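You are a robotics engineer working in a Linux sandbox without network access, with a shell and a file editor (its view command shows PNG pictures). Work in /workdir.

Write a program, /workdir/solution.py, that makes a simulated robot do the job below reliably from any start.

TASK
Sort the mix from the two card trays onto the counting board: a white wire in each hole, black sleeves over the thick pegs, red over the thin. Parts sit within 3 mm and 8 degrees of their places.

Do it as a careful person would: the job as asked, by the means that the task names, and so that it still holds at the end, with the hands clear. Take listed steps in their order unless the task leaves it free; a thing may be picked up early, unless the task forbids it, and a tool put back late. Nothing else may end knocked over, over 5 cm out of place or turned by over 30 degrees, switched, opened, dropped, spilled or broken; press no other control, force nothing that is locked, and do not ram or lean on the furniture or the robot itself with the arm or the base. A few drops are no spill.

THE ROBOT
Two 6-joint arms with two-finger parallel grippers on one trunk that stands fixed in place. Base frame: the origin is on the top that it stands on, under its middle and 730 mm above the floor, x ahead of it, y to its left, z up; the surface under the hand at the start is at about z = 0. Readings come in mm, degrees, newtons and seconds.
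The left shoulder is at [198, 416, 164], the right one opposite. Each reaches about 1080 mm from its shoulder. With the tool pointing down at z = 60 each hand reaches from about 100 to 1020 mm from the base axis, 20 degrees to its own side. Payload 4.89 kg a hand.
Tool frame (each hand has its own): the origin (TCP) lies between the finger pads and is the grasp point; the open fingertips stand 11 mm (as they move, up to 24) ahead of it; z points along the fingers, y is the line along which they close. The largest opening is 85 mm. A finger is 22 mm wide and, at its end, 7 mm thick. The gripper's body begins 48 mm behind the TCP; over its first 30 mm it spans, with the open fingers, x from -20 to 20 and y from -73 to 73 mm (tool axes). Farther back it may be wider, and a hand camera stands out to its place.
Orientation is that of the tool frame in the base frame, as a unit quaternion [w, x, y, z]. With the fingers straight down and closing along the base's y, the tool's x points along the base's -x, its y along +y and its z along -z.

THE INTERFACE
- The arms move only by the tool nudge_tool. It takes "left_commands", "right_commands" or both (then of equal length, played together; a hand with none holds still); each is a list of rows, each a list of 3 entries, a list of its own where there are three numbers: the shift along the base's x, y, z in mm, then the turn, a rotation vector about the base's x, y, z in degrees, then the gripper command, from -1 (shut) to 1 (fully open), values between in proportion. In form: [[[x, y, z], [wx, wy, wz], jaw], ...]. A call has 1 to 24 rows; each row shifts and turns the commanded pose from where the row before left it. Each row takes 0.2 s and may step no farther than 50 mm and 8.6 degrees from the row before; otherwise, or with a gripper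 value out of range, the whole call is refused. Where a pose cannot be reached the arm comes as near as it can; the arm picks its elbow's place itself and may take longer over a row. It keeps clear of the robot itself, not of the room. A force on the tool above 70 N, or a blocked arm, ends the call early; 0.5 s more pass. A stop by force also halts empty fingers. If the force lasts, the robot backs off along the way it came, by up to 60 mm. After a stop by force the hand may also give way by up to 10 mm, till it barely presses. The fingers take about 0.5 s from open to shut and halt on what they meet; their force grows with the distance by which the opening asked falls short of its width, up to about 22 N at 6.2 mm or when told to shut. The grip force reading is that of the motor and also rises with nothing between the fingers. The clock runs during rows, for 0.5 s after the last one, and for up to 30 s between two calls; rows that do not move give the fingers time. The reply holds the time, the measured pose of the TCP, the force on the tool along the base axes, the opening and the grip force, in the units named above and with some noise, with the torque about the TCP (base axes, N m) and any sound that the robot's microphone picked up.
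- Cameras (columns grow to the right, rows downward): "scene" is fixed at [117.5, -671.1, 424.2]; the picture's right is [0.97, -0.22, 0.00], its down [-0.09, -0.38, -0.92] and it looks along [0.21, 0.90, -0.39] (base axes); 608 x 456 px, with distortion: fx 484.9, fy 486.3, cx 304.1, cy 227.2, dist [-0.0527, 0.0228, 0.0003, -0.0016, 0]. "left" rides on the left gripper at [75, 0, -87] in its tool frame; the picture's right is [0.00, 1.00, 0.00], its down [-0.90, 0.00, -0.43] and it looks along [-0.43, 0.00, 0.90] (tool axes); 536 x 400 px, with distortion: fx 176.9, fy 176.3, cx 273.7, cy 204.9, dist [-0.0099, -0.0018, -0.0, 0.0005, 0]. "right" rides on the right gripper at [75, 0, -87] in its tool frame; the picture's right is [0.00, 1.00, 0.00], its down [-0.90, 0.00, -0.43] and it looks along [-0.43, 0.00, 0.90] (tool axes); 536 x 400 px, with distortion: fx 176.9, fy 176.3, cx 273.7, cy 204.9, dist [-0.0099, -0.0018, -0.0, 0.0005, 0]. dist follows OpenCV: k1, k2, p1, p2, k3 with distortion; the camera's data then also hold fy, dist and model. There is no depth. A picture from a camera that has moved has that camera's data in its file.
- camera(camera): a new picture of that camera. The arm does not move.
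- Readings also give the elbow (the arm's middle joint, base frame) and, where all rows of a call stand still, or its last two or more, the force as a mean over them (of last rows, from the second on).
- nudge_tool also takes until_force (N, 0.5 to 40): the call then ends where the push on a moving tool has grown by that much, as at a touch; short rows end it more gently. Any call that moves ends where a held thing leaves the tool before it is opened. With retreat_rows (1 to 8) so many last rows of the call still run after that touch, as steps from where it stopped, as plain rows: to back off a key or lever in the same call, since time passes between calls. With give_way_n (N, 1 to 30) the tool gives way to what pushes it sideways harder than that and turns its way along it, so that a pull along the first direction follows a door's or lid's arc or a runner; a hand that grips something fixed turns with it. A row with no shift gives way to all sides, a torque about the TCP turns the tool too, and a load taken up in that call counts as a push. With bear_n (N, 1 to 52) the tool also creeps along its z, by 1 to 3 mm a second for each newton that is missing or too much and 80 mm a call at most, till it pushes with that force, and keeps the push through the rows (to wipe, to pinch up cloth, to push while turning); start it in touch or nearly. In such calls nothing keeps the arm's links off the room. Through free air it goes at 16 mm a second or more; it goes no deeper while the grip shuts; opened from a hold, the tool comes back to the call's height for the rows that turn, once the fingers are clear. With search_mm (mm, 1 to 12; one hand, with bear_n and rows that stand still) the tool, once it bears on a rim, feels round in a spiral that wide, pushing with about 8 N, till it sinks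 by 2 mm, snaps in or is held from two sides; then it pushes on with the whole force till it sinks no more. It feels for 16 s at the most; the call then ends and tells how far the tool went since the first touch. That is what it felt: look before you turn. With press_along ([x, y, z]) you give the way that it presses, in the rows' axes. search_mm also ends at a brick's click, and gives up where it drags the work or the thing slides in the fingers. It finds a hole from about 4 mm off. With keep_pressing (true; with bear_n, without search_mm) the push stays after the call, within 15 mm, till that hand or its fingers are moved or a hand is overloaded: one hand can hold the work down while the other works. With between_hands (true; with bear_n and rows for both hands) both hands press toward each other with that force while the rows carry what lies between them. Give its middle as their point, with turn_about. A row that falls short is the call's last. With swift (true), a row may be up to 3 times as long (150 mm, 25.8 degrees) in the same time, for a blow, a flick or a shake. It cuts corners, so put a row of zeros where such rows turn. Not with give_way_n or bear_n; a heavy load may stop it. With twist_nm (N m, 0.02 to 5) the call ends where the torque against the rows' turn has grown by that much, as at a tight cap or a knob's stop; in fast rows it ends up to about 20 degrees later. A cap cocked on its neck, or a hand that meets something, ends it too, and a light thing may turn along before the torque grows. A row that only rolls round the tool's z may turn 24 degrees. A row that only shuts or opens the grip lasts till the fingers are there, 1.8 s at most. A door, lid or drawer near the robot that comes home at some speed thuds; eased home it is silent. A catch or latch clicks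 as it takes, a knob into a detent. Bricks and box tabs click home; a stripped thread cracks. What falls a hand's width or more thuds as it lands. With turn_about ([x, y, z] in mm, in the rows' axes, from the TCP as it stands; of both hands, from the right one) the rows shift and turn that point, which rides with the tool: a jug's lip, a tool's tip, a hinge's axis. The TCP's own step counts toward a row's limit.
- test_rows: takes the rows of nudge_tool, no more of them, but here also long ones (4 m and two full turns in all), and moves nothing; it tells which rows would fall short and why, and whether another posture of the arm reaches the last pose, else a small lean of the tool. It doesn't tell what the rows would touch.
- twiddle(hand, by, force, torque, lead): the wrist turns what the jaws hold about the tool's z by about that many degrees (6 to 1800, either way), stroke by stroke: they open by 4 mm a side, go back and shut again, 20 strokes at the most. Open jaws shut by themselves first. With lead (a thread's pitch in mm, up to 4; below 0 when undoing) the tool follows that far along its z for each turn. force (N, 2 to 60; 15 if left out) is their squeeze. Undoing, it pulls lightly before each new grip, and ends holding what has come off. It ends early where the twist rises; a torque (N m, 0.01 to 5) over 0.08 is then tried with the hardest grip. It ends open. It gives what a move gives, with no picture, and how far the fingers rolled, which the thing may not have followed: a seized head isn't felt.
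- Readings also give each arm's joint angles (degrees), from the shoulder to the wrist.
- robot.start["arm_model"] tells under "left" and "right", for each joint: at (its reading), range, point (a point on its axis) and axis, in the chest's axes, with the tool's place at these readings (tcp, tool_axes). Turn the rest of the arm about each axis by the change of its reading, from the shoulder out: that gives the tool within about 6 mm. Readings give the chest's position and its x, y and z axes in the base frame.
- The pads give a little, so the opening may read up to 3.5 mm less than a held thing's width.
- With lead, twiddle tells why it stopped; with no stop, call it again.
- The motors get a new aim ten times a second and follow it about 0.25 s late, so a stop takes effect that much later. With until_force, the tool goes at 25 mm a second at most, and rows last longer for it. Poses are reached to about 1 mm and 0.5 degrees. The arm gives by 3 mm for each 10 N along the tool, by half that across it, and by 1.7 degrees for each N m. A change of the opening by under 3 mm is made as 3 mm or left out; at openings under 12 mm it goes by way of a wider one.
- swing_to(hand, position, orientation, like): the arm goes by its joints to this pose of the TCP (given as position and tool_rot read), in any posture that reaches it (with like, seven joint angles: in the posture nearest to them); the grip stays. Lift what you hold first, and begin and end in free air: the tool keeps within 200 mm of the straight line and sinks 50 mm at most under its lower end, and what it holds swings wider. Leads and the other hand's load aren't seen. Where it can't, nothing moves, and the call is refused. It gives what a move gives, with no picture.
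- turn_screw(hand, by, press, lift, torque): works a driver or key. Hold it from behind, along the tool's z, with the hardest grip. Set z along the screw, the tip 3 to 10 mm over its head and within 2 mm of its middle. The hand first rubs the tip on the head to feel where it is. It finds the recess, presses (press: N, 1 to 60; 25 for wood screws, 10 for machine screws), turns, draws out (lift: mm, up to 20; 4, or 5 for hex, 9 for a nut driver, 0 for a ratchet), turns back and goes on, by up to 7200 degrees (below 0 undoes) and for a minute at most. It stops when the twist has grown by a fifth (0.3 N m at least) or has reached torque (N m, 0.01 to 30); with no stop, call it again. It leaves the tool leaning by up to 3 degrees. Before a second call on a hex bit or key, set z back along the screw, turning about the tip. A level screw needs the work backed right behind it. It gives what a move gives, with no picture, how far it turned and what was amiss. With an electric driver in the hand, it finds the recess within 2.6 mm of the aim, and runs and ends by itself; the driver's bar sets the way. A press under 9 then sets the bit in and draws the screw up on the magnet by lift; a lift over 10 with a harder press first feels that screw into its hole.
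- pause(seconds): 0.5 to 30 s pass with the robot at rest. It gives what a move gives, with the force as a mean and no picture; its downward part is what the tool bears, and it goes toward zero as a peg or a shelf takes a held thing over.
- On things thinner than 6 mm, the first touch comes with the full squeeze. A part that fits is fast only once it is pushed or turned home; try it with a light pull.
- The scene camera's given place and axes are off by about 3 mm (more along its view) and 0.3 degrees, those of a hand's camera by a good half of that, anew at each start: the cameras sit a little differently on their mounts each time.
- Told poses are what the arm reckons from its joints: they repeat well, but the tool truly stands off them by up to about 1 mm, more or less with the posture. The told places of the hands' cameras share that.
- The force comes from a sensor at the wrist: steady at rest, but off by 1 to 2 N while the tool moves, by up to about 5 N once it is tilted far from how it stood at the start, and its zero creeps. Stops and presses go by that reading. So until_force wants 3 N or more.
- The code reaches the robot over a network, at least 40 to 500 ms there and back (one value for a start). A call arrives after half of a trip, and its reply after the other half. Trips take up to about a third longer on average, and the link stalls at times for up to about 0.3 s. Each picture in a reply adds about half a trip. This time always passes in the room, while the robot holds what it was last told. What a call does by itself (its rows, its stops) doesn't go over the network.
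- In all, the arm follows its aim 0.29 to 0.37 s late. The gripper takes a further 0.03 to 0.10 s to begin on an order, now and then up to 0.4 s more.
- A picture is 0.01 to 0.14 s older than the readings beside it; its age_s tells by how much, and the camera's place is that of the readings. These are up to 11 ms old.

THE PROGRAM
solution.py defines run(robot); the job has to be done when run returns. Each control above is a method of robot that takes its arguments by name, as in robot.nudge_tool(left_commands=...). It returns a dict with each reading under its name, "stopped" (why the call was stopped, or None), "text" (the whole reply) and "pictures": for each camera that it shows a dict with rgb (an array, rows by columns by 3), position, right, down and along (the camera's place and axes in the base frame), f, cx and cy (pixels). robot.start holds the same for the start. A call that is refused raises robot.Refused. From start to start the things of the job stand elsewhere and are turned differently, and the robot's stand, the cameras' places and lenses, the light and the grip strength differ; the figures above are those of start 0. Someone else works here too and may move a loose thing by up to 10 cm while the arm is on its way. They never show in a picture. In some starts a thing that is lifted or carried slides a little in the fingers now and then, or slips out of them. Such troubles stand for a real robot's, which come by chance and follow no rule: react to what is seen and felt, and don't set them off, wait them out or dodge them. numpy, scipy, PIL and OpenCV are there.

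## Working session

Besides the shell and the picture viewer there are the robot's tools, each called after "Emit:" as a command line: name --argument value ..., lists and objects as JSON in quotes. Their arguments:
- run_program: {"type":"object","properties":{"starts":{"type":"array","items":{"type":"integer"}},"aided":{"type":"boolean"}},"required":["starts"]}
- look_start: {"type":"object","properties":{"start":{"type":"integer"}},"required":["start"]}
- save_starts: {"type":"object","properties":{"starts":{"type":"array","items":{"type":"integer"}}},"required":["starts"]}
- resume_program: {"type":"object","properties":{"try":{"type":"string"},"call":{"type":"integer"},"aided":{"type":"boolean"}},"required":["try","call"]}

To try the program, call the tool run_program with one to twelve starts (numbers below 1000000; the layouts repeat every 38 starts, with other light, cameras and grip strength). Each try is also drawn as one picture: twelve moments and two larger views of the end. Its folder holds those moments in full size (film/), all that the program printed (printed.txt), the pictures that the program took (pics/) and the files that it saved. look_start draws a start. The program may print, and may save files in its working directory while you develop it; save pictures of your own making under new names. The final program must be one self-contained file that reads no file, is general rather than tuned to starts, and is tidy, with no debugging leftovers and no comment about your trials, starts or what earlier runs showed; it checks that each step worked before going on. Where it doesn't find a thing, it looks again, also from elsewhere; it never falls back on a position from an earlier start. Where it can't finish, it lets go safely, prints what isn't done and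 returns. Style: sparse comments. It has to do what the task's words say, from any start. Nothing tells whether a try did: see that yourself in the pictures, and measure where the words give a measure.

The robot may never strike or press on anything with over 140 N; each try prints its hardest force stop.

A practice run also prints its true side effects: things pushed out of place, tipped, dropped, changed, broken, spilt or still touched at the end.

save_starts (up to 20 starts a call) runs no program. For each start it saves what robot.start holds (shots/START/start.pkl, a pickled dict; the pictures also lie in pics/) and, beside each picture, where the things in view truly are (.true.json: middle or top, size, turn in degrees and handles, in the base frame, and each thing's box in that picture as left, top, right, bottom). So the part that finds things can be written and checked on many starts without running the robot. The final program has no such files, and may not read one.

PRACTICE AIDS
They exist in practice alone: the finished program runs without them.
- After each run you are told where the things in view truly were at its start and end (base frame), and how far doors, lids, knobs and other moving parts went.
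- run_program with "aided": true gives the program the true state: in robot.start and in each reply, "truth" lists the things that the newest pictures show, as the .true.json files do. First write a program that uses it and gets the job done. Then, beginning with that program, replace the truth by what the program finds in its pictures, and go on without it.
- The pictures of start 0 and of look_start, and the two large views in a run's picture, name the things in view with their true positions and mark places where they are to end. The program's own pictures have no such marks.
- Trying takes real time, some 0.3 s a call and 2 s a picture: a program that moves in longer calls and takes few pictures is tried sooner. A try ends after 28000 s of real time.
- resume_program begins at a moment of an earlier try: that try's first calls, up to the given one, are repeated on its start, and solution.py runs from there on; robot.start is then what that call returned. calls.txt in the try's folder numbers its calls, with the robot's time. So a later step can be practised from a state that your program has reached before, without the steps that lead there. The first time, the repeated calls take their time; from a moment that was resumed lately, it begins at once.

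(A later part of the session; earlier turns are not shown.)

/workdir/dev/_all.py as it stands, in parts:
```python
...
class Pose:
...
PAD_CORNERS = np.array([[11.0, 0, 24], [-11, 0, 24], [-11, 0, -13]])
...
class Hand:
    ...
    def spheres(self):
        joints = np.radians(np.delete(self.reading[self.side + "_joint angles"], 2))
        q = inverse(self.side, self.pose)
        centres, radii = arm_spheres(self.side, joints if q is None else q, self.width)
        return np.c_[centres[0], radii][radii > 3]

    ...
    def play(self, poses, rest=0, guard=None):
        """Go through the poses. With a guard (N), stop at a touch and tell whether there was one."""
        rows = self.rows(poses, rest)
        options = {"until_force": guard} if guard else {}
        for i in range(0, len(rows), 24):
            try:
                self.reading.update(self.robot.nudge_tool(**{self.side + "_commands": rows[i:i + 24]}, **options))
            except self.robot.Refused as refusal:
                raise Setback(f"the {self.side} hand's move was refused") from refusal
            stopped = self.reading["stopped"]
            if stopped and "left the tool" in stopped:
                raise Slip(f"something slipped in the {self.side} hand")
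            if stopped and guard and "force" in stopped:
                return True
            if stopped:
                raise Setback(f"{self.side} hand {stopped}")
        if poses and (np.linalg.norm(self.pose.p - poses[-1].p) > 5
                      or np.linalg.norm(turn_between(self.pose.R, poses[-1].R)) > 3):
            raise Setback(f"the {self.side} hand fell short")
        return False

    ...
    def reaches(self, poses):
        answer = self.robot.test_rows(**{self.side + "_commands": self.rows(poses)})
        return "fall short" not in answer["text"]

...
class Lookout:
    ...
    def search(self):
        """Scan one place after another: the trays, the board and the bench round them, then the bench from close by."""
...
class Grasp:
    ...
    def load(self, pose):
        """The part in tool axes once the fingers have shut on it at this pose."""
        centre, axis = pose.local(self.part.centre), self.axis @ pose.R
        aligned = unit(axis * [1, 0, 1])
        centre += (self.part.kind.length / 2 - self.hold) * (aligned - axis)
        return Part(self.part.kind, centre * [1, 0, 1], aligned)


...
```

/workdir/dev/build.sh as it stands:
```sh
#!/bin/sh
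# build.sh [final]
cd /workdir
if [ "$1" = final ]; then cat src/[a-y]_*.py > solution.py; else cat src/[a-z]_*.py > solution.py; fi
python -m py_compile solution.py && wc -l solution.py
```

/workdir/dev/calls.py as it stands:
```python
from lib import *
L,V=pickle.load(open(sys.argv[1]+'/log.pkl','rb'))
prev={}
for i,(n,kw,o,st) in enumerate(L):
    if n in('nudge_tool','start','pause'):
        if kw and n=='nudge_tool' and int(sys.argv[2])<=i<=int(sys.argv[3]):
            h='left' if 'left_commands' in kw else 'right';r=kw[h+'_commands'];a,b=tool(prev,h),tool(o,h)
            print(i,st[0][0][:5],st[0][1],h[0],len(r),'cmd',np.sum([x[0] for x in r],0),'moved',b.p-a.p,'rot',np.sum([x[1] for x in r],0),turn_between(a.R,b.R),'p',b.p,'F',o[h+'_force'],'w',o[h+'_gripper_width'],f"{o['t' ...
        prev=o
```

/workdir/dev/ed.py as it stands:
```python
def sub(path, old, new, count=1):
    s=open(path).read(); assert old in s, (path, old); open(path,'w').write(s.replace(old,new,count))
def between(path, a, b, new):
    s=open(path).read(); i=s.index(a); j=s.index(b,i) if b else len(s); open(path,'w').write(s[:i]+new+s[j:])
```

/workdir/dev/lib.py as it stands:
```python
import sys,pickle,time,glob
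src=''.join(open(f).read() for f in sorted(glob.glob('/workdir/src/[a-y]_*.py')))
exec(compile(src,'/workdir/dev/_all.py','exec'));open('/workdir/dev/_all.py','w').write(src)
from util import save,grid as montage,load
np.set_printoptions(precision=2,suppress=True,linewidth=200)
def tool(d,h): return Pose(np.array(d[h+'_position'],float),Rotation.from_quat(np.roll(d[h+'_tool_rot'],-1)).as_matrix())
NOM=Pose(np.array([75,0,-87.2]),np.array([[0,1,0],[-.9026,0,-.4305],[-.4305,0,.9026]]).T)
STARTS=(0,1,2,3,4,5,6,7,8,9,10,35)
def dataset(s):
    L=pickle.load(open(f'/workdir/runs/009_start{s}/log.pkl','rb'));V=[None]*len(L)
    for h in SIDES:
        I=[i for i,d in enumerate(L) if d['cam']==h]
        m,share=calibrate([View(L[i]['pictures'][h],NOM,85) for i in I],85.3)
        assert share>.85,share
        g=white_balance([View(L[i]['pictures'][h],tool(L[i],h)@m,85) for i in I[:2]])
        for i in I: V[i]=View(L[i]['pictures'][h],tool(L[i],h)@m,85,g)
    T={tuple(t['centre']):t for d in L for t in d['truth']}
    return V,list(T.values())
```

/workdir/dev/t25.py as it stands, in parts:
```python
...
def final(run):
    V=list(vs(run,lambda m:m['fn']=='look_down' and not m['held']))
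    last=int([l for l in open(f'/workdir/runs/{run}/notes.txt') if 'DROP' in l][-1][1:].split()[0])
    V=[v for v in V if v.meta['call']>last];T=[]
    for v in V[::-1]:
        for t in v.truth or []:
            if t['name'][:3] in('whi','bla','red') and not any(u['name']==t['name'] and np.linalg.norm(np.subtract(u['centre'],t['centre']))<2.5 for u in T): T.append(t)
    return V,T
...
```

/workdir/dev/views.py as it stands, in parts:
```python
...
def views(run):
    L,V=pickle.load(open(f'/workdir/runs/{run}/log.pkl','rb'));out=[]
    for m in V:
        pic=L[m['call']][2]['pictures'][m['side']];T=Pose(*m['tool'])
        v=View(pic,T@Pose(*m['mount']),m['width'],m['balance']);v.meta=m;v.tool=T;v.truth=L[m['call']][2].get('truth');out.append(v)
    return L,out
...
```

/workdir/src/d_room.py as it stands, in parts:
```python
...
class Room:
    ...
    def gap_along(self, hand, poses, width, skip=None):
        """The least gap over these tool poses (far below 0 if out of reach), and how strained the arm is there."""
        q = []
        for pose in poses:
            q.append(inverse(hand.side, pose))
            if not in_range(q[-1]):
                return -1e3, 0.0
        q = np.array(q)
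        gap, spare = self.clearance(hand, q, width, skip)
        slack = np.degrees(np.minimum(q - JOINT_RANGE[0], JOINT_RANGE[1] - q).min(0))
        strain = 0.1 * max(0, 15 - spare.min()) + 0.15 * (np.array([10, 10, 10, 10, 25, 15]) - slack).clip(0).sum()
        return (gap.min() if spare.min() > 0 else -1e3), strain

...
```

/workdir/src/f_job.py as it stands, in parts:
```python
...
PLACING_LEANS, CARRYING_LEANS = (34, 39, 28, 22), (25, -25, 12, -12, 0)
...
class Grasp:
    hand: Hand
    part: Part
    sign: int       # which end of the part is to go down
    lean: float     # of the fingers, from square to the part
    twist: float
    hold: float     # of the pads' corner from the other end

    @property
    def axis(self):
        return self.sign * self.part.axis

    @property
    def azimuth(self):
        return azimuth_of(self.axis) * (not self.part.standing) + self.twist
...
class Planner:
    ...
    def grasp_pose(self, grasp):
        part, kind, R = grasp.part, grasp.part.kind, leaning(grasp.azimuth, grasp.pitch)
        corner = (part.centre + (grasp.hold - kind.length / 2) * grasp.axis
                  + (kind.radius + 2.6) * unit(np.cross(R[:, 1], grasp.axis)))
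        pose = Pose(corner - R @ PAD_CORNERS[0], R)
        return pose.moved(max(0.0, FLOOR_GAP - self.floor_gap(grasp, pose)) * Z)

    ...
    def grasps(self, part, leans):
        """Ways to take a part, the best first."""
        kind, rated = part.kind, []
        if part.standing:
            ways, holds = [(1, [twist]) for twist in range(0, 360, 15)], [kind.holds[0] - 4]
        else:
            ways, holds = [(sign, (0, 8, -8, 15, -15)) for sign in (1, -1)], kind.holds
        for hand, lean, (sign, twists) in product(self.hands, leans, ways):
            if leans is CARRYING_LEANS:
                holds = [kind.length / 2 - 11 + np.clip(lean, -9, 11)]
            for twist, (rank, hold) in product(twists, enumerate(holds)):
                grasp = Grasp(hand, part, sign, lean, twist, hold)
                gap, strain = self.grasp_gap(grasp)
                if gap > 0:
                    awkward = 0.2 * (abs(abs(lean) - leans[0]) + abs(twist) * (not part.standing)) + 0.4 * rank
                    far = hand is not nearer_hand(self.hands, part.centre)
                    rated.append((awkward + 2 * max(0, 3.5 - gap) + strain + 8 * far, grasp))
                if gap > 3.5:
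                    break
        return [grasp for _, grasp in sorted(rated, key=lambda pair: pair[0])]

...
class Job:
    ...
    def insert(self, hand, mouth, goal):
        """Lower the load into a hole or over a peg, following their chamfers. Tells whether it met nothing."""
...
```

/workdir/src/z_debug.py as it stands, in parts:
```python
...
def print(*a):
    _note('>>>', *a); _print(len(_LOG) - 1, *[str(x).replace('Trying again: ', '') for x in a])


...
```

View /workdir/v/a.png

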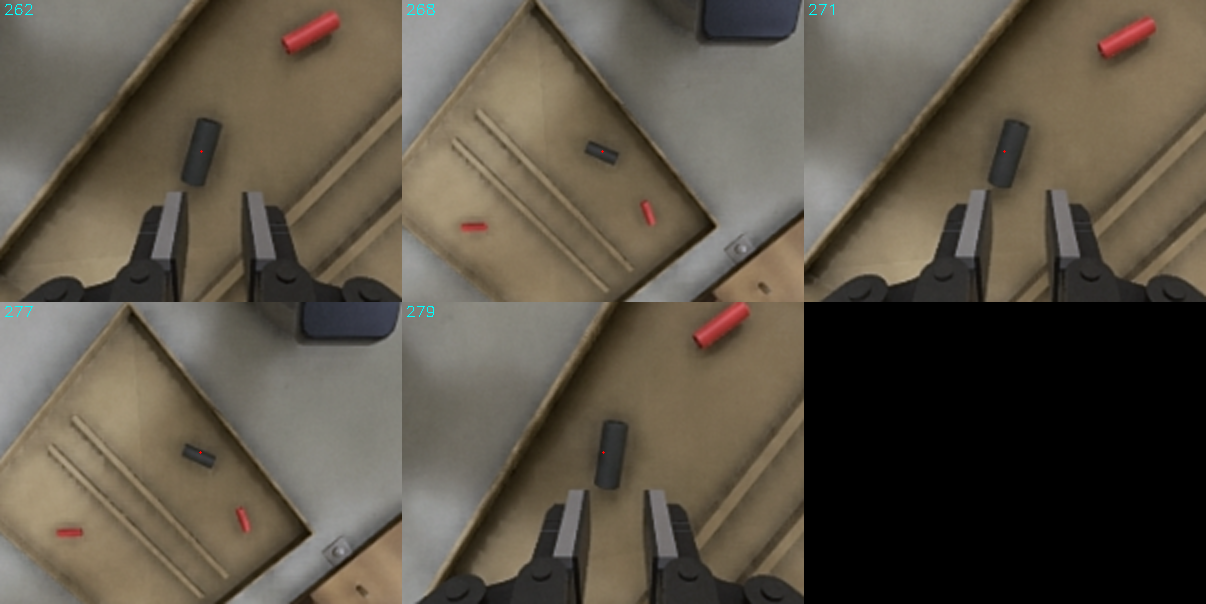

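```bash
cd /workdir/dev; cat > t38.py <<'EOF'
from views import *
import os,re
for run in sorted(os.listdir('/workdir/runs')):
    if run[:3] not in sys.argv[1].split(','): continue
    N=open(f'/workdir/runs/{run}/notes.txt').read().split('\n')
    L=None
    for k,l in enumerate(N):
        if 'no room' in l:
            L=L or pickle.load(open(f'/workdir/runs/{run}/log.pkl','rb'))[0]
            i=int(l[1:].split()[0]);n,kw,o,st=L[i];side='left' if ' l ' in N[k-1] else 'right'
            j=[x for x in L[:i+1] if x[0]=='nudge_tool'][-1][2][side+'_joint angles']
            print(run,N[k-1][:70],n,o['text'][:160].replace('\n',' ') if n=='test_rows' else '',j)
EOF
python3 t38.py 027,029,034,035
```

```text
027_start3800 [111 225s] PICK r white [ 285. -220.   13.] az -181 lean 34 hold 23 w  camera  [9.5, 3.3, 0.0, 129.1, 98.9, 84.0, -171.0]
027_start5324 [350 742s] PICK l red s [221. 480.   8.] az 126 lean 39 hold 5 w 16.1/ camera  [-14.3, -17.7, 0.0, 154.9, 120.2, 125.4, 118.0]
027_start6087 [255 490s] PICK r black [ 195. -121.   10.] az -123 lean 34 hold 9 w 1 camera  [47.3, 10.8, 0.0, 121.3, 98.7, 97.0, 169.6]
029_start11529 [105 230s] PICK l white [377. 604.  13.] az -144 lean 34 hold 26 w 11. camera  [-47.2, 14.4, 0.0, 115.5, 96.6, 96.0, 170.5]
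029_start11841 [268 514s] PICK r black [ 217. -140.   10.] az -128 lean 34 hold 9 w 1 camera  [42.0, 9.8, 0.0, 122.6, 99.1, 96.6, 170.6]
034_start19141 [262 544s] PICK l black [378. 460.  10.] az -135 lean 34 hold 9 w 19.6 camera  [-37.3, 6.9, 0.0, 126.2, 99.4, 83.9, -171.0]
034_start19141 [290 608s] PICK l black [378. 459.  10.] az -135 lean 28 hold 9 w 20.0 camera  [-36.5, 2.6, 0.0, 130.1, 104.9, 84.7, -170.5]
034_start19258 [293 560s] PICK l black [251. 555.  10.] az -91 lean 34 hold 9 w 20.4/ camera  [-78.5, -8.2, 0.0, 140.7, 99.2, 83.6, -170.1]
034_start19453 [260 558s] PICK r black [138. -84.  10.] az -104 lean -12 hold -5.5 w  camera  [47.4, -16.8, 0.0, 154.4, 148.2, 84.3, 151.7]
035_start22835 [264 565s] PICK r black [139. -82.  10.] az -104 lean -12 hold -5.5 w  camera  [47.0, -16.5, 0.0, 154.5, 148.5, 83.8, 149.7]
035_start22835 [270 588s] PICK r black [138. -84.  10.] az -105 lean -12 hold -5.5 w  camera  [47.2, -16.8, 0.0, 154.6, 148.5, 84.1, 150.6]
035_start22920 [328 721s] PICK r red s [155. -60.   8.] az -141 lean 34 hold 5 w 16.5 camera  [49.4, 13.5, 0.0, 117.6, 97.7, 84.0, -170.6]
```

```bash
cd /workdir/src; cat > ../dev/e1.py <<'EOF'
import sys; sys.path.insert(0,'/workdir/dev')
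from ed import *
sub('f_job.py',"pose = Pose(corner - R @ PAD_CORNERS[0], R)","pose = Pose(corner - R @ (PAD_CORNERS[0] * [np.clip(grasp.lean / 11, -1, 1), 1, 1]), R)")
sub('f_job.py','''            ways, holds = [(sign, (0, 8, -8, 15, -15)) for sign in (1, -1)], kind.holds
''','''            ways = [(sign, (0, 8, -8, 15, -15)) for sign in (1, -1)]
            holds = [kind.length / 2] if leans is CARRYING_LEANS else kind.holds
''')
sub('f_job.py','''            if leans is CARRYING_LEANS:
                holds = [kind.length / 2 - 11 + np.clip(lean, -9, 11)]
''','')
sub('f_job.py',"# of the pads' corner from the other end","# of the pads' lowest point from the other end")
sub('d_room.py','''        strain = 0.1 * max(0, 15 - spare.min()) + 0.15 * (np.array([10, 10, 10, 10, 25, 15]) - slack).clip(0).sum()
''','''        slack = np.r_[slack, spare.min()]
        strain = (0.15 * ([10, 10, 10, 10, 25, 15, 12] - slack).clip(0) + 1.5 * (3 - slack).clip(0)).sum()
''')
EOF
python3 ../dev/e1.py; cd ../dev; python3 calls.py ../runs/035_start22953 214 224 | cut -c1-220; python3 - <<'EOF'
import pickle
L,V=pickle.load(open('/workdir/runs/035_start22953/log.pkl','rb'))
for i in range(216,223): o=L[i][2];print(i,L[i][0],o.get('left_gripper_width'),o.get('left_grip_force'),o.get('stopped'),[l for l in o['text'].split('\n') if 'sound' in l or 'heard' in l])
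print([ (j['range']) for j in L[0][2]['arm_model']['left']['joints']] if 'joints' in L[0][2]['arm_model']['left'] else L[0][2]['arm_model']['left'])
EOF
```

```text
214 pick 1449 l 6 cmd [ -0.21  -0.57 -23.15] moved [ -0.3  -0.2 -23.7] rot [-0.01  0.08  0.1 ] [0. 0. 0.] p [249.3 540.3  33.2] F [-0.5, 0.5, -1.3] w 19.9 1.9s 
215 pick 1453 l 11 cmd [ 0.09 -0.37 -6.45] moved [-0.1 -0.2 -3.4] rot [-0.01  0.08  0.1 ] [ 0.04 -0.03  0.53] p [249.2 540.1  29.8] F [-0.5, 0.8, -0.7] w 20.4 2.3s stopped in row 9 (left hand): the force on the tool chan
216 pick 1457 l 1 cmd [0.  0.  0.7] moved [0.  0.1 1. ] rot [0. 0. 0.] [0. 0. 0.] p [249.2 540.2  30.8] F [-0.6, 0.3, -0.7] w 20.4 0.9s 
217 pick 1460 l 4 cmd [0 0 0] moved [0. 0. 0.] rot [0 0 0] [0. 0. 0.] p [249.2 540.2  30.8] F [-0.5, 0.5, -0.8] w 10.9 1.7s 
218 pick 1465 l 5 cmd [ 0.  0. 40.] moved [-0.3 -0.6 39.9] rot [0. 0. 0.] [ 0.15 -0.09 -0.06] p [248.9 539.6  70.7] F [0.2, 0.4, -1.5] w 10.9 1.7s 
219 appro 1518 l 24 cmd [ 106.02 -170.8     2.5 ] moved [ 106.9 -171.3    2.3] rot [-46.42 -77.68 -67.75] [-40.07 -74.53 -74.68] p [355.8 368.3  73. ] F [-2.0, -0.5, 2.0] w 10.1 6.2s 
220 appro 1518 l 6 cmd [ 24.87 -42.97  14.64] moved [ 24.8 -42.6  14.7] rot [ -6.76 -28.12 -14.31] [ -6.72 -28.03 -14.54] p [380.6 325.7  87.7] F [-1.8, 0.0, 1.9] w 10.1 1.9s 
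221 appro 1519 l 5 cmd [ -0.81   0.13 -14.87] moved [ -1.6  -0.3 -14.8] rot [-0.4   0.03  0.05] [-0.46 -0.27  0.04] p [379.  325.4  72.9] F [-1.2, -0.4, 2.7] w 10.1 1.7s 
223 look_ 1151 l 22 cmd [  39.06 -185.71  117.1 ] moved [  39.1 -185.4  116.6] rot [ 40.31 -39.43 -90.69] [ 46.86 -41.94 -86.33] p [418.1 140.  189.5] F [-0.1, -0.4, -0.2] w 10.1 5.4s 
216 nudge_tool 20.4 0.2 None []
217 nudge_tool 10.9 1.1 None []
218 nudge_tool 10.9 1.6 None []
219 nudge_tool 10.1 0.0 None []
220 nudge_tool 10.1 0.0 None []
221 nudge_tool 10.1 0.0 None []
222 camera None None None []
{'at': [-88.38, 1.43, 0.0, 98.98, 100.51, 90.09, -88.44], 'range': [[-170.0, 170.0], [-95.0, 112.0], [0.0, 0.0], [2.0, 164.0], [-66.0, 273.0], [-170.0, 170.0], [-175.0, 175.0]], 'point': [[60.0, 420.0, 0.0], [197.9, 416.1, 0.0], [197.9, 416.1, 0.0], [67.3, 430.4, 424.9], [78.2, 815.8, 354.0], [205.1, 812.2, 354.0], [207.8, 912.4, 254.2]], 'axis': [[0.0, 0.0, -1.0], [-0.9996, 0.0282, 0.0], [0.0, 0.0, 0.0], [-0.9996, 0.0282, 0.0], [0.9996, -0.0282, 0.0], [0.0282, 0.9996, 0.0016], [0.0016, -0.0016, 1.0]], 'slides': [False, False, False, False, False, False, False], 'tcp': [207.6, 912.6, 112.1], 'tool_axes': [[-1.0, 0.0011, 0.0016], [0.0011, 1.0, 0.0016], [-0.0016, 0.0016, -1.0]]}
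```

```bash
cd /workdir/dev; (python3 t9.py "[35,1,4,13,19,27,32,37,3,8,9,11,12,14,15,17,18,20,21]" > /tmp/p1.txt 2>&1 &) ; (python3 t9.py "[6,0,2,5,7,10,16,22,23,24,25,26,28,29,30,31,33,34,36]" > /tmp/p2.txt 2>&1 &) ; sleep 570; cat /tmp/p1.txt /tmp/p2.txt
```

```text
35 2  53
1 2  44
4 2  40
13 2  41
19 2  52
27 2  43
32 2  40
37 2  44
3 2  39
8 2  37
9 2  37
11 2  43
12 2  43
6 2 b[118, -118]r12=>[94, -171](5s) 65
0 2  50
2 2  48
5 2  43
7 2  46
10 2  45
16 2  45
22 2  45
23 2  34
24 2  36
25 2  46
26 2  42
```

```bash
cd /workdir/dev; cat > t39.py <<'EOF'
from views import *
import os,re
R=[]
for run in sorted(os.listdir('/workdir/runs')):
    if run[:3] not in sys.argv[1].split(','): continue
    if not os.path.exists(f'/workdir/runs/{run}/notes.txt'): continue
    N=open(f'/workdir/runs/{run}/notes.txt').read().split('\n')
    P=[k for k,l in enumerate(N) if ' PICK ' in l]+[len(N)]
    for a,b in zip(P,P[1:]):
        if 'black' not in N[a]: continue
        w,f=map(float,re.search(r' w ([\d.]+)/([-\d.]+)',N[a]).groups())
        if w>14: continue
        ev=[l.split('again: ')[1] for l in N[a:b] if 'again' in l]
        g=[l.split('gauge')[1] for l in N[a:b] if 'gauge' in l]
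        off=np.array(g[0].split(']')[0].strip(' [').split(),float)[2:] if g else np.array([np.nan]*2)
        R.append((w,f,off,ev,run,N[a].split()[0]))
print(len(R));F=np.array([r[1] for r in R]);print(np.percentile(F,[0,5,25,50,75,95,100]))
for r in R:
    if r[3] or abs(r[2]).max()>1: print(r)
EOF
python3 t39.py 026,027,028,029,031,034,035; sed -n 36,50p ../runs/027_start8015/notes.txt | cut -c1-200; python3 calls.py ../runs/027_start8015 226 232 | cut -c1-250; cat /tmp/p1.txt /tmp/p2.txt | wc -l
```

```text
396
[0.5 1.1 1.6 1.9 2.4 3.3 9.5]
(10.3, 1.8, array([nan, nan]), ['something slipped in the right hand.'], '027_start8015', '[228')
(10.3, 3.9, array([-0.15, -0.5 ]), ["the black sleeve isn't in its place."], '027_start8015', '[296')
(10.3, 2.9, array([nan, nan]), ['something slipped in the right hand.'], '027_start8015', '[333')
(9.2, 9.0, array([1.05, 0.45]), [], '031_start11412', '[99')
(10.8, 1.6, array([-0.1, -0.2]), ["the black sleeve isn't in its place."], '034_start19258', '[242')
(10.8, 2.0, array([1.05, 0.45]), [], '034_start19375', '[184')
(10.9, 1.6, array([-3.75, -0.8 ]), ["the black sleeve isn't in the fingers as it was."], '035_start22953', '[218')
(10.9, 1.4, array([-1.3, -1.3]), [], '035_start23076', '[234')
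[193 410s]     load gauge [ 1.14  0.41  0.45 -0.5 ] lean 39
[196 414s]   PLACE azimuth=-55 miss=[-0.29 -1.31 -9.83] y 63.0 board [-0.49 -0.71 -0.01] seat [0.62 0.94 0.3 ] 
[205 432s] PICK l black [463. 376.  10.] az 13 lean 28 hold 9 w 10.6/1.7 explained=0.79 error=0.15 along 0.0 side 0.0
[208 439s]     load gauge [ 1.09  0.64 -0.15 -0.05] lean 28
[213 449s]     ins 0  depth 9.1/9.0 end [0.11 0.28]
[214 449s]     load gauge [ 1.07  0.53 -0.05 -0.2 ] lean 29
[217 453s]   PLACE azimuth=-60 miss=[-0.   -0.15 -8.87] y 105.0 board [-0.5  -0.85 -0.26] seat [0.59 0.92 0.93] 
[228 480s] PICK r black [ 258. -152.   10.] az -6 lean 34 hold 9 w 10.3/1.8 explained=0.7 error=0.04 along 0.0 side 0.0
[229 486s]   PLACE  
[229 486s] >>> Trying again: something slipped in the right hand.
[234 501s] SCAN [285. 125.   0.] [0, 3, 4] []
[236 505s] SCAN [370. 210.  -0.] [0, 3, 4] []
[238 509s] SCAN [307. 189.   0.] [0, 3, 4] []
[238 509s] INSPECT 1111110101110000
[241 520s] SCAN [ 258. -152.   10.] [0, 2, 4] []
226 pick 1401 r 1 cmd [0.  0.  0.7] moved [-0.2 -0.2  1. ] rot [0. 0. 0.] [0. 0. 0.] p [ 248.6 -152.9   31.1] F [-1.0, -0.3, 0.7] w 20.1 1.1s 
227 pick 1404 r 4 cmd [0 0 0] moved [0. 0. 0.] rot [0 0 0] [-0.08  0.   -0.14] p [ 248.6 -152.9   31.1] F [-1.3, -0.1, 0.9] w 10.3 1.8s 
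228 pick 1408 r 5 cmd [ 0.  0. 40.] moved [ 0.1  0.  39.5] rot [0. 0. 0.] [ 0.08 -0.    0.14] p [ 248.7 -152.9   70.6] F [-1.3, 0.8, -0.4] w 10.3 1.9s 
229 appro 1460 r 20 cmd [ 51.7  283.4   17.07] moved [ 51.5 283.3  17.1] rot [-66.56  78.09  57.48] [-58.62  77.37  65.85] p [300.2 130.4  87.7] F [0.4, 0.3, 1.0] w 10.3 6.4s stopped in row 20 (right hand): the held thing left the tool
230 recov 1504 r 4 cmd [0 0 0] moved [0.1 0.1 0.1] rot [0 0 0] [-0.11 -0.02  0.11] p [300.3 130.5  87.8] F [0.4, 0.2, 0.9] w 4.9 1.9s 
231 look_ 1115 r 24 cmd [ -31.46 -342.55  346.53] moved [ -31.7 -343.2  346.5] rot [ 29.23 -36.52 -76.61] [ 44.54 -36.68 -66.61] p [ 268.6 -212.7  434.3] F [0.1, 0.3, -0.2] w 4.9 6.2s 
232 look_ 1115 r 5 cmd [ 21.16 -37.95 -14.33] moved [ 21.1 -37.2 -14. ] rot [ -4.93  -2.59 -10.55] [ -4.83  -2.5  -10.33] p [ 289.7 -249.9  420.3] F [-0.2, 1.1, -0.4] w 4.9 1.9s 
27
```

```bash
sleep 270; cat /tmp/p1.txt /tmp/p2.txt | tr '\n' ';'; cd /workdir; dev/build.sh; python3 -c "
print([38*k+l for k,l in zip(range(700,712),(35,6,35,0,2,3,5,8,9,11,12,14))])"
```

```text
35 2  53;1 2  44;4 2  40;13 2  41;19 2  52;27 2  43;32 2  40;37 2  44;3 2  39;8 2  37;9 2  37;11 2  43;12 2  43;14 2  36;15 2  45;17 2  42;18 2  36;20 2  35;21 2  35;6 2 b[118, -118]r12=>[94, -171](5s) 65;0 2  50;2 2  48;5 2  43;7 2  46;10 2  45;16 2  45;22 2  45;23 2  34;24 2  36;25 2  46;26 2  42;28 2  36;29 2  46;30 2  42;31 2  38;33 2  42;34 2  36;36 2  35;1802 solution.py
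[26635, 26644, 26711, 26714, 26754, 26793, 26833, 26874, 26913, 26953, 26992, 27032]
```

Emit:
run_program --starts '[26635,26644,26711,26714,26754,26793,26833,26874,26913,26953,26992,27032]'

```text
start 26635: the program ran to its end; ended at 757 s after 390 calls; force stops 0; side effects: none; picture: runs/036_start26635/film.png
truly, at the start (base frame, mm): white wire offcut middle [551.0, 493.0, 13.0], turned 118.0 degrees; black rubber sleeve middle [581.0, 435.0, 10.0], turned 137.0 degrees; red plastic sleeve middle [525.0, 405.0, 8.0], turned 137.0 degrees; white wire offcut middle [492.0, 467.0, 13.0], turned -65.0 degrees; black rubber sleeve middle [463.0, 377.0, 10.0], turned 137.0 degrees; black rubber sleeve middle [494.0, 540.0, 10.0], turned 137.0 degrees; white wire offcut middle [435.0, 435.0, 13.0], turned 117.0 degrees; red plastic sleeve middle [424.0, 506.0, 8.0], turned 137.0 degrees; red plastic sleeve middle [188.0, -38.0, 8.0], turned -28.0 degrees; white wire offcut middle [230.0, -89.0, 13.0], turned -28.0 degrees; black rubber sleeve middle [259.0, -152.0, 10.0], turned -28.0 degrees; black rubber sleeve middle [138.0, -83.0, 10.0], turned -28.0 degrees; black rubber sleeve middle [88.0, -130.0, 10.0], turned -28.0 degrees; leaflet middle [570.0, 54.0, 133.0], turned -135.0 degrees; card tray middle [491.0, 465.0, 10.0], turned -154.0 degrees; card tray middle [185.0, -131.0, 10.0], turned -137.0 degrees
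truly, at the end (base frame, mm): 
390 All parts are in place.
390 real 547 cpu 70

start 26644: the program ran to its end; ended at 832 s after 412 calls; force stops 0; side effects: none; picture: runs/036_start26644/film.png
truly, at the start (base frame, mm): white wire offcut middle [520.0, 488.0, 13.0], turned 126.0 degrees; black rubber sleeve middle [559.0, 436.0, 10.0], turned 145.0 degrees; red plastic sleeve middle [507.0, 398.0, 8.0], turned 145.0 degrees; white wire offcut middle [466.0, 455.0, 13.0], turned -56.0 degrees; black rubber sleeve middle [450.0, 361.0, 10.0], turned 145.0 degrees; black rubber sleeve middle [457.0, 527.0, 10.0], turned 145.0 degrees; white wire offcut middle [414.0, 414.0, 13.0], turned 126.0 degrees; red plastic sleeve middle [392.0, 483.0, 8.0], turned 145.0 degrees; red plastic sleeve middle [154.0, -60.0, 8.0], turned -12.0 degrees; white wire offcut middle [209.0, -97.0, 13.0], turned -11.0 degrees; black rubber sleeve middle [254.0, -150.0, 10.0], turned -12.0 degrees; black rubber sleeve middle [118.0, -118.0, 10.0], turned -12.0 degrees; white wire offcut middle [177.0, -155.0, 13.0], turned 149.0 degrees; red plastic sleeve middle [216.0, -217.0, 8.0], turned -11.0 degrees; white wire offcut middle [143.0, -207.0, 13.0], turned -29.0 degrees; black rubber sleeve middle [85.0, -178.0, 10.0], turned -12.0 degrees
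truly, at the end (base frame, mm): white wire offcut middle [454.0, 189.0, 43.0], turned -111.0 degrees; black rubber sleeve middle [356.0, 168.0, 29.0], turned -107.0 degrees; red plastic sleeve middle [351.0, 234.0, 26.0], turned -121.0 degrees; white wire offcut middle [425.0, 159.0, 43.0], turned -111.0 degrees; black rubber sleeve middle [386.0, 198.0, 29.0], turned -138.0 degrees; black rubber sleeve middle [416.0, 228.0, 29.0], turned -92.0 degrees; red plastic sleeve middle [321.0, 204.0, 26.0], turned -104.0 degrees; red plastic sleeve middle [262.0, 144.0, 26.0], turned -149.0 degrees; white wire offcut middle [305.0, 41.0, 43.0], turned -135.0 degrees; black rubber sleeve middle [327.0, 139.0, 29.0], turned 1.0 degrees; black rubber sleeve middle [267.0, 79.0, 29.0], turned -118.0 degrees; white wire offcut middle [365.0, 100.0, 43.0], turned 73.0 degrees; red plastic sleeve middle [291.0, 174.0, 26.0], turned 64.0 degrees; white wire offcut middle [336.0, 72.0, 43.0], turned -134.0 degrees; black rubber sleeve middle [297.0, 109.0, 29.0], turned 0.0 degrees; flask cup middle [176.0, -518.0, 232.0], turned 162.0 degrees
412 All parts are in place.
412 real 584 cpu 78

start 26711: the program ran to its end; ended at 776 s after 386 calls; force stops 0; side effects: none; picture: runs/036_start26711/film.png
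truly, at the start (base frame, mm): white wire offcut middle [551.0, 493.0, 13.0], turned 118.0 degrees; black rubber sleeve middle [581.0, 435.0, 10.0], turned 137.0 degrees; red plastic sleeve middle [525.0, 405.0, 8.0], turned 137.0 degrees; white wire offcut middle [492.0, 467.0, 13.0], turned -65.0 degrees; black rubber sleeve middle [463.0, 377.0, 10.0], turned 137.0 degrees; black rubber sleeve middle [494.0, 540.0, 10.0], turned 137.0 degrees; white wire offcut middle [435.0, 435.0, 13.0], turned 117.0 degrees; red plastic sleeve middle [424.0, 506.0, 8.0], turned 137.0 degrees; red plastic sleeve middle [188.0, -38.0, 8.0], turned -28.0 degrees; white wire offcut middle [230.0, -89.0, 13.0], turned -28.0 degrees; black rubber sleeve middle [259.0, -152.0, 10.0], turned -28.0 degrees; black rubber sleeve middle [138.0, -83.0, 10.0], turned -28.0 degrees; white wire offcut middle [183.0, -135.0, 13.0], turned 132.0 degrees; red plastic sleeve middle [202.0, -206.0, 8.0], turned -28.0 degrees; white wire offcut middle [135.0, -175.0, 13.0], turned -46.0 degrees; black rubber sleeve middle [88.0, -130.0, 10.0], turned -28.0 degrees
truly, at the end (base frame, mm): white wire offcut middle [454.0, 189.0, 43.0], turned -111.0 degrees; black rubber sleeve middle [357.0, 168.0, 29.0], turned -108.0 degrees; red plastic sleeve middle [351.0, 234.0, 26.0], turned -104.0 degrees; white wire offcut middle [394.0, 130.0, 43.0], turned -114.0 degrees; black rubber sleeve middle [386.0, 198.0, 29.0], turned -117.0 degrees; black rubber sleeve middle [416.0, 228.0, 29.0], turned -92.0 degrees; white wire offcut middle [424.0, 160.0, 43.0], turned -111.0 degrees; red plastic sleeve middle [321.0, 203.0, 26.0], turned -106.0 degrees; red plastic sleeve middle [262.0, 144.0,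 26.0], turned -151.0 degrees; white wire offcut middle [305.0, 41.0, 43.0], turned 29.0 degrees; black rubber sleeve middle [297.0, 109.0, 29.0], turned -91.0 degrees; black rubber sleeve middle [267.0, 79.0, 29.0], turned 67.0 degrees; white wire offcut middle [335.0, 70.0, 43.0], turned 75.0 degrees; red plastic sleeve middle [291.0, 174.0, 26.0], turned 69.0 degrees; white wire offcut middle [365.0, 101.0, 43.0], turned -78.0 degrees; black rubber sleeve middle [327.0, 139.0, 29.0], turned -106.0 degrees
71 the white wire doesn't show in its place.
386 All parts are in place.
386 real 546 cpu 73

start 26714: the program ran to its end; ended at 740 s after 392 calls; force stops 0; side effects: none; picture: runs/036_start26714/film.png
truly, at the start (base frame, mm): white wire offcut middle [288.0, 544.0, 13.0], turned -169.0 degrees; black rubber sleeve middle [352.0, 556.0, 10.0], turned -150.0 degrees; red plastic sleeve middle [365.0, 493.0, 8.0], turned -150.0 degrees; white wire offcut middle [296.0, 480.0, 13.0], turned 8.0 degrees; black rubber sleeve middle [374.0, 426.0, 10.0], turned -150.0 degrees; black rubber sleeve middle [227.0, 503.0, 10.0], turned -150.0 degrees; white wire offcut middle [311.0, 416.0, 13.0], turned -170.0 degrees; red plastic sleeve middle [239.0, 426.0, 8.0], turned -150.0 degrees; red plastic sleeve middle [248.0, -78.0, 8.0], turned 7.0 degrees; white wire offcut middle [311.0, -95.0, 13.0], turned 7.0 degrees; black rubber sleeve middle [372.0, -130.0, 10.0], turned 7.0 degrees; black rubber sleeve middle [233.0, -144.0, 10.0], turned 7.0 degrees; white wire offcut middle [300.0, -160.0, 13.0], turned 167.0 degrees; red plastic sleeve middle [356.0, -207.0, 8.0], turned 7.0 degrees; white wire offcut middle [284.0, -220.0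, 13.0], turned -10.0 degrees; black rubber sleeve middle [220.0, -211.0, 10.0], turned 7.0 degrees
truly, at the end (base frame, mm): white wire offcut middle [437.0, 264.0, 43.0], turned -95.0 degrees; black rubber sleeve middle [383.0, 263.0, 29.0], turned -74.0 degrees; red plastic sleeve middle [333.0, 263.0, 26.0], turned -69.0 degrees; white wire offcut middle [438.0, 306.0, 43.0], turned -83.0 degrees; black rubber sleeve middle [383.0, 221.0, 29.0], turned 26.0 degrees; black rubber sleeve middle [383.0, 305.0, 29.0], turned -83.0 degrees; white wire offcut middle [437.0, 220.0, 43.0], turned 22.0 degrees; red plastic sleeve middle [334.0, 221.0, 26.0], turned 32.0 degrees; red plastic sleeve middle [333.0, 137.0, 26.0], turned 93.0 degrees; white wire offcut middle [437.0, 95.0, 43.0], turned 69.0 degrees; black rubber sleeve middle [383.0, 95.0, 29.0], turned 89.0 degrees; black rubber sleeve middle [383.0, 179.0, 29.0], turned 77.0 degrees; white wire offcut middle [437.0, 179.0, 43.0], turned 5.0 degrees; red plastic sleeve middle [333.0, 179.0, 26.0], turned 72.0 degrees; white wire offcut middle [436.0, 137.0, 43.0], turned 0.0 degrees; black rubber sleeve middle [383.0, 137.0, 29.0], turned 91.0 degrees
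392 All parts are in place.
392 real 504 cpu 58

start 26754: the program ran to its end; ended at 931 s after 414 calls; force stops 0; side effects: none; picture: runs/036_start26754/film.png
truly, at the start (base frame, mm): white wire offcut middle [477.0, 596.0, 13.0], turned 160.0 degrees; black rubber sleeve middle [538.0, 574.0, 10.0], turned 179.0 degrees; red plastic sleeve middle [516.0, 513.0, 8.0], turned 179.0 degrees; white wire offcut middle [450.0, 538.0, 13.0], turned -23.0 degrees; black rubber sleeve middle [489.0, 451.0, 10.0], turned 179.0 degrees; black rubber sleeve middle [403.0, 593.0, 10.0], turned 179.0 degrees; white wire offcut middle [429.0, 475.0, 13.0], turned 159.0 degrees; red plastic sleeve middle [374.0, 521.0, 8.0], turned 179.0 degrees; red plastic sleeve middle [153.0, -82.0, 8.0], turned 52.0 degrees; white wire offcut middle [210.0, -49.0, 13.0], turned 52.0 degrees; black rubber sleeve middle [278.0, -32.0, 10.0], turned 52.0 degrees; black rubber sleeve middle [189.0, -139.0, 10.0], turned 52.0 degrees; white wire offcut middle [248.0, -104.0, 13.0], turned -148.0 degrees; red plastic sleeve middle [321.0, -97.0, 8.0], turned 52.0 degrees; white wire offcut middle [279.0, -157.0, 13.0], turned 34.0 degrees; black rubber sleeve middle [227.0, -196.0, 10.0], turned 52.0 degrees
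truly, at the end (base frame, mm): white wire offcut middle [437.0, 305.0, 43.0], turned -85.0 degrees; black rubber sleeve middle [383.0, 221.0, 29.0], turned 42.0 degrees; red plastic sleeve middle [333.0, 263.0, 26.0], turned -98.0 degrees; white wire offcut middle [437.0, 263.0, 43.0], turned -95.0 degrees; black rubber sleeve middle [383.0, 263.0, 29.0], turned -79.0 degrees; black rubber sleeve middle [383.0, 305.0, 29.0], turned -77.0 degrees; white wire offcut middle [437.0, 221.0, 43.0], turned 21.0 degrees; red plastic sleeve middle [333.0, 221.0, 26.0], turned 25.0 degrees; red plastic sleeve middle [333.0, 137.0, 26.0], turned 91.0 degrees; white wire offcut middle [437.0, 95.0, 43.0], turned 71.0 degrees; black rubber sleeve middle [383.0, 95.0, 29.0], turned 0.0 degrees; black rubber sleeve middle [383.0, 137.0, 29.0], turned 72.0 degrees; white wire offcut middle [437.0, 137.0, 43.0], turned 99.0 degrees; red plastic sleeve middle [333.0, 179.0, 26.0], turned 85.0 degrees; white wire offcut middle [437.0, 179.0, 43.0], turned 6.0 degrees; black rubber sleeve middle [383.0, 179.0, 29.0], turned 72.0 degrees
125 the white wire doesn't show in its place.
414 All parts are in place.
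414 real 591 cpu 67

start 26793: the program ran to its end; ended at 721 s after 400 calls; force stops 0; side effects: none; picture: runs/036_start26793/film.png
truly, at the start (base frame, mm): white wire offcut middle [412.0, 582.0, 13.0], turned 159.0 degrees; black rubber sleeve middle [472.0, 558.0, 10.0], turned 178.0 degrees; red plastic sleeve middle [449.0, 498.0, 8.0], turned 177.0 degrees; white wire offcut middle [384.0, 524.0, 13.0], turned -24.0 degrees; black rubber sleeve middle [420.0, 437.0, 10.0], turned 178.0 degrees; black rubber sleeve middle [338.0, 580.0, 10.0], turned 178.0 degrees; white wire offcut middle [362.0, 462.0, 13.0], turned 158.0 degrees; red plastic sleeve middle [307.0, 509.0, 8.0], turned 178.0 degrees; red plastic sleeve middle [227.0, -75.0, 8.0], turned 29.0 degrees; white wire offcut middle [292.0, -68.0, 13.0], turned 29.0 degrees; black rubber sleeve middle [361.0, -78.0, 10.0], turned 29.0 degrees; black rubber sleeve middle [238.0, -142.0, 10.0], turned 29.0 degrees; white wire offcut middle [306.0, -132.0, 13.0], turned -171.0 degrees; red plastic sleeve middle [376.0, -154.0, 8.0], turned 29.0 degrees; white wire offcut middle [314.0, -194.0, 13.0], turned 12.0 degrees; black rubber sleeve middle [250.0, -209.0, 10.0], turned 29.0 degrees
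truly, at the end (base frame, mm): white wire offcut middle [437.0, 263.0, 43.0], turned -95.0 degrees; black rubber sleeve middle [383.0, 221.0, 29.0], turned 34.0 degrees; red plastic sleeve middle [333.0, 263.0, 26.0], turned -96.0 degrees; white wire offcut middle [437.0, 304.0, 43.0], turned -86.0 degrees; black rubber sleeve middle [383.0, 263.0, 29.0], turned -142.0 degrees; black rubber sleeve middle [383.0, 305.0, 29.0], turned -77.0 degrees; white wire offcut middle [437.0, 221.0, 43.0], turned 21.0 degrees; red plastic sleeve middle [333.0, 221.0, 26.0], turned 28.0 degrees; red plastic sleeve middle [333.0, 179.0, 26.0], turned 79.0 degrees; white wire offcut middle [437.0, 95.0, 43.0], turned 69.0 degrees; black rubber sleeve middle [383.0, 137.0, 29.0], turned 73.0 degrees; black rubber sleeve middle [383.0, 179.0, 29.0], turned 76.0 degrees; white wire offcut middle [436.0, 137.0, 43.0], turned -1.0 degrees; red plastic sleeve middle [333.0, 137.0, 26.0], turned 87.0 degrees; white wire offcut middle [437.0, 179.0, 43.0], turned 90.0 degrees; black rubber sleeve middle [383.0, 95.0, 29.0], turned 77.0 degrees
47 the white wire doesn't show in its place.
400 All parts are in place.
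400 real 503 cpu 62

start 26833: the program ran to its end; ended at 921 s after 409 calls; force stops 0; side effects: none; picture: runs/036_start26833/film.png
truly, at the start (base frame, mm): white wire offcut middle [302.0, 606.0, 13.0], turned 177.0 degrees; black rubber sleeve middle [366.0, 603.0, 10.0], turned -164.0 degrees; red plastic sleeve middle [363.0, 539.0, 8.0], turned -164.0 degrees; white wire offcut middle [293.0, 543.0, 13.0], turned -6.0 degrees; black rubber sleeve middle [356.0, 472.0, 10.0], turned -164.0 degrees; black rubber sleeve middle [232.0, 582.0, 10.0], turned -164.0 degrees; white wire offcut middle [292.0, 477.0, 13.0], turned 176.0 degrees; red plastic sleeve middle [225.0, 504.0, 8.0], turned -164.0 degrees; red plastic sleeve middle [222.0, 0.0, 8.0], turned 5.0 degrees; white wire offcut middle [285.0, -20.0, 13.0], turned 5.0 degrees; black rubber sleeve middle [344.0, -57.0, 10.0], turned 5.0 degrees; black rubber sleeve middle [205.0, -66.0, 10.0], turned 5.0 degrees; white wire offcut middle [271.0, -85.0, 13.0], turned 165.0 degrees; red plastic sleeve middle [326.0, -133.0, 8.0], turned 5.0 degrees; white wire offcut middle [253.0, -144.0, 13.0], turned -12.0 degrees; black rubber sleeve middle [189.0, -132.0, 10.0], turned 5.0 degrees
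truly, at the end (base frame, mm): white wire offcut middle [437.0, 306.0, 43.0], turned -84.0 degrees; black rubber sleeve middle [383.0, 221.0, 29.0], turned 23.0 degrees; red plastic sleeve middle [333.0, 263.0, 26.0], turned -98.0 degrees; black rubber sleeve middle [383.0, 263.0, 29.0], turned -68.0 degrees; black rubber sleeve middle [383.0, 305.0, 29.0], turned -123.0 degrees; white wire offcut middle [437.0, 221.0, 43.0], turned 20.0 degrees; red plastic sleeve middle [333.0, 221.0, 26.0], turned -67.0 degrees; red plastic sleeve middle [333.0, 179.0, 26.0], turned 77.0 degrees; white wire offcut middle [437.0, 137.0, 43.0], turned 71.0 degrees; black rubber sleeve middle [383.0, 179.0, 29.0], turned 53.0 degrees; black rubber sleeve middle [383.0, 136.0, 29.0], turned 72.0 degrees; white wire offcut middle [438.0, 179.0, 43.0], turned 5.0 degrees; red plastic sleeve middle [333.0, 137.0, 26.0], turned 84.0 degrees; white wire offcut middle [437.0, 95.0, 43.0], turned 70.0 degrees; black rubber sleeve middle [383.0, 94.0, 29.0], turned 8.0 degrees; card tray middle [296.0, 540.0, 10.0], turned -95.0 degrees
328 no way to a place for the red sleeve.
409 All parts are in place.
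409 real 577 cpu 60

start 26874: the program ran to its end; ended at 755 s after 399 calls; force stops 0; side effects: none; picture: runs/036_start26874/film.png
truly, at the start (base frame, mm): white wire offcut middle [360.0, 583.0, 13.0], turned -171.0 degrees; black rubber sleeve middle [425.0, 593.0, 10.0], turned -153.0 degrees; red plastic sleeve middle [434.0, 530.0, 8.0], turned -153.0 degrees; white wire offcut middle [365.0, 519.0, 13.0], turned 6.0 degrees; black rubber sleeve middle [440.0, 462.0, 10.0], turned -153.0 degrees; black rubber sleeve middle [297.0, 546.0, 10.0], turned -153.0 degrees; white wire offcut middle [377.0, 454.0, 13.0], turned -172.0 degrees; red plastic sleeve middle [306.0, 468.0, 8.0], turned -153.0 degrees; red plastic sleeve middle [381.0, -75.0, 8.0], turned 32.0 degrees; white wire offcut middle [446.0, -63.0, 13.0], turned 33.0 degrees; black rubber sleeve middle [516.0, -69.0, 10.0], turned 32.0 degrees; black rubber sleeve middle [396.0, -141.0, 10.0], turned 32.0 degrees; white wire offcut middle [464.0, -127.0, 13.0], turned -168.0 degrees; red plastic sleeve middle [535.0, -145.0, 8.0], turned 33.0 degrees; white wire offcut middle [475.0, -188.0, 13.0], turned 15.0 degrees; black rubber sleeve middle [413.0, -207.0, 10.0], turned 32.0 degrees
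truly, at the end (base frame, mm): 
399 All parts are in place.
399 real 507 cpu 61

start 26913: the program ran to its end; ended at 801 s after 385 calls; force stops 0; side effects: none; picture: runs/036_start26913/film.png
truly, at the start (base frame, mm): white wire offcut middle [466.0, 598.0, 13.0], turned 165.0 degrees; black rubber sleeve middle [528.0, 581.0, 10.0], turned -176.0 degrees; red plastic sleeve middle [512.0, 519.0, 8.0], turned -176.0 degrees; white wire offcut middle [444.0, 538.0, 13.0], turned -18.0 degrees; black rubber sleeve middle [490.0, 455.0, 10.0], turned -176.0 degrees; black rubber sleeve middle [393.0, 589.0, 10.0], turned -176.0 degrees; white wire offcut middle [429.0, 473.0, 13.0], turned 164.0 degrees; red plastic sleeve middle [369.0, 514.0, 8.0], turned -176.0 degrees; red plastic sleeve middle [260.0, 3.0, 8.0], turned -12.0 degrees; white wire offcut middle [315.0, -35.0, 13.0], turned -12.0 degrees; black rubber sleeve middle [360.0, -88.0, 10.0], turned -12.0 degrees; black rubber sleeve middle [224.0, -55.0, 10.0], turned -12.0 degrees; white wire offcut middle [282.0, -93.0, 13.0], turned 148.0 degrees; red plastic sleeve middle [320.0, -155.0, 8.0], turned -12.0 degrees; white wire offcut middle [247.0, -144.0, 13.0], turned -30.0 degrees; black rubber sleeve middle [190.0, -114.0, 10.0], turned -12.0 degrees
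truly, at the end (base frame, mm): 
385 All parts are in place.
385 real 530 cpu 58

start 26953: the program ran to its end; ended at 810 s after 405 calls; force stops 0; side effects: none; picture: runs/036_start26953/film.png
truly, at the start (base frame, mm): white wire offcut middle [329.0, 580.0, 13.0], turned -164.0 degrees; black rubber sleeve middle [392.0, 599.0, 10.0], turned -145.0 degrees; red plastic sleeve middle [410.0, 537.0, 8.0], turned -145.0 degrees; white wire offcut middle [343.0, 518.0, 13.0], turned 14.0 degrees; black rubber sleeve middle [425.0, 471.0, 10.0], turned -145.0 degrees; black rubber sleeve middle [272.0, 534.0, 10.0], turned -145.0 degrees; white wire offcut middle [363.0, 455.0, 13.0], turned -165.0 degrees; red plastic sleeve middle [291.0, 459.0, 8.0], turned -145.0 degrees; red plastic sleeve middle [287.0, -32.0, 8.0], turned -11.0 degrees; white wire offcut middle [342.0, -68.0, 13.0], turned -10.0 degrees; black rubber sleeve middle [389.0, -120.0, 10.0], turned -11.0 degrees; black rubber sleeve middle [252.0, -90.0, 10.0], turned -11.0 degrees; white wire offcut middle [311.0, -126.0, 13.0], turned 149.0 degrees; red plastic sleeve middle [351.0, -188.0, 8.0], turned -11.0 degrees; white wire offcut middle [278.0, -179.0, 13.0], turned -28.0 degrees; black rubber sleeve middle [219.0, -150.0, 10.0], turned -11.0 degrees
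truly, at the end (base frame, mm): black rubber sleeve middle [383.0, 263.0, 29.0], turned -89.0 degrees; red plastic sleeve middle [333.0, 263.0, 26.0], turned -77.0 degrees; white wire offcut middle [437.0, 305.0, 43.0], turned -84.0 degrees; black rubber sleeve middle [383.0, 221.0, 29.0], turned 13.0 degrees; black rubber sleeve middle [383.0, 305.0, 29.0], turned -111.0 degrees; white wire offcut middle [437.0, 220.0, 43.0], turned -108.0 degrees; red plastic sleeve middle [333.0, 221.0, 26.0], turned 36.0 degrees; red plastic sleeve middle [333.0, 179.0, 26.0], turned 66.0 degrees; white wire offcut middle [437.0, 95.0, 43.0], turned -5.0 degrees; black rubber sleeve middle [383.0, 179.0, 29.0], turned 76.0 degrees; black rubber sleeve middle [383.0, 137.0, 29.0], turned 78.0 degrees; white wire offcut middle [437.0, 179.0, 43.0], turned 5.0 degrees; red plastic sleeve middle [333.0, 137.0, 26.0], turned 67.0 degrees; white wire offcut middle [437.0, 136.0, 43.0], turned 69.0 degrees; black rubber sleeve middle [383.0, 95.0, 29.0], turned 72.0 degrees; card tray middle [346.0, 516.0, 10.0], turned -75.0 degrees
405 All parts are in place.
405 real 524 cpu 56

start 26992: the program ran to its end; ended at 870 s after 385 calls; force stops 0; side effects: none; picture: runs/036_start26992/film.png
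truly, at the start (base frame, mm): white wire offcut middle [315.0, 613.0, 13.0], turned -163.0 degrees; black rubber sleeve middle [377.0, 632.0, 10.0], turned -144.0 degrees; red plastic sleeve middle [396.0, 571.0, 8.0], turned -144.0 degrees; white wire offcut middle [329.0, 550.0, 13.0], turned 14.0 degrees; black rubber sleeve middle [412.0, 504.0, 10.0], turned -144.0 degrees; black rubber sleeve middle [258.0, 567.0, 10.0], turned -144.0 degrees; white wire offcut middle [350.0, 488.0, 13.0], turned -164.0 degrees; red plastic sleeve middle [278.0, 491.0, 8.0], turned -144.0 degrees; red plastic sleeve middle [352.0, -70.0, 8.0], turned 19.0 degrees; white wire offcut middle [419.0, -74.0, 13.0], turned 19.0 degrees; black rubber sleeve middle [485.0, -96.0, 10.0], turned 19.0 degrees; black rubber sleeve middle [352.0, -138.0, 10.0], turned 19.0 degrees; white wire offcut middle [421.0, -140.0, 13.0], turned 179.0 degrees; red plastic sleeve middle [486.0, -174.0, 8.0], turned 19.0 degrees; white wire offcut middle [418.0, -202.0, 13.0], turned 2.0 degrees; black rubber sleeve middle [353.0, -206.0, 10.0], turned 19.0 degrees
truly, at the end (base frame, mm): 
385 All parts are in place.
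385 real 557 cpu 64

start 27032: the program ran to its end; ended at 739 s after 402 calls; force stops 0; side effects: none; picture: runs/036_start27032/film.png
truly, at the start (base frame, mm): white wire offcut middle [283.0, 543.0, 13.0], turned -177.0 degrees; black rubber sleeve middle [348.0, 546.0, 10.0], turned -158.0 degrees; red plastic sleeve middle [352.0, 483.0, 8.0], turned -158.0 degrees; white wire offcut middle [282.0, 479.0, 13.0], turned 0.0 degrees; black rubber sleeve middle [351.0, 415.0, 10.0], turned -158.0 degrees; black rubber sleeve middle [217.0, 512.0, 10.0], turned -158.0 degrees; white wire offcut middle [287.0, 413.0, 13.0], turned -178.0 degrees; red plastic sleeve middle [218.0, 434.0, 8.0], turned -158.0 degrees; red plastic sleeve middle [191.0, -107.0, 8.0], turned 41.0 degrees; white wire offcut middle [253.0, -85.0, 13.0], turned 42.0 degrees; black rubber sleeve middle [323.0, -80.0, 10.0], turned 42.0 degrees; black rubber sleeve middle [216.0, -170.0, 10.0], turned 42.0 degrees; white wire offcut middle [281.0, -146.0, 13.0], turned -158.0 degrees; red plastic sleeve middle [354.0, -152.0, 8.0], turned 42.0 degrees; white wire offcut middle [302.0, -204.0, 13.0], turned 24.0 degrees; black rubber sleeve middle [243.0, -233.0, 10.0], turned 41.0 degrees
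truly, at the end (base frame, mm): 
402 All parts are in place.
402 real 503 cpu 54
```

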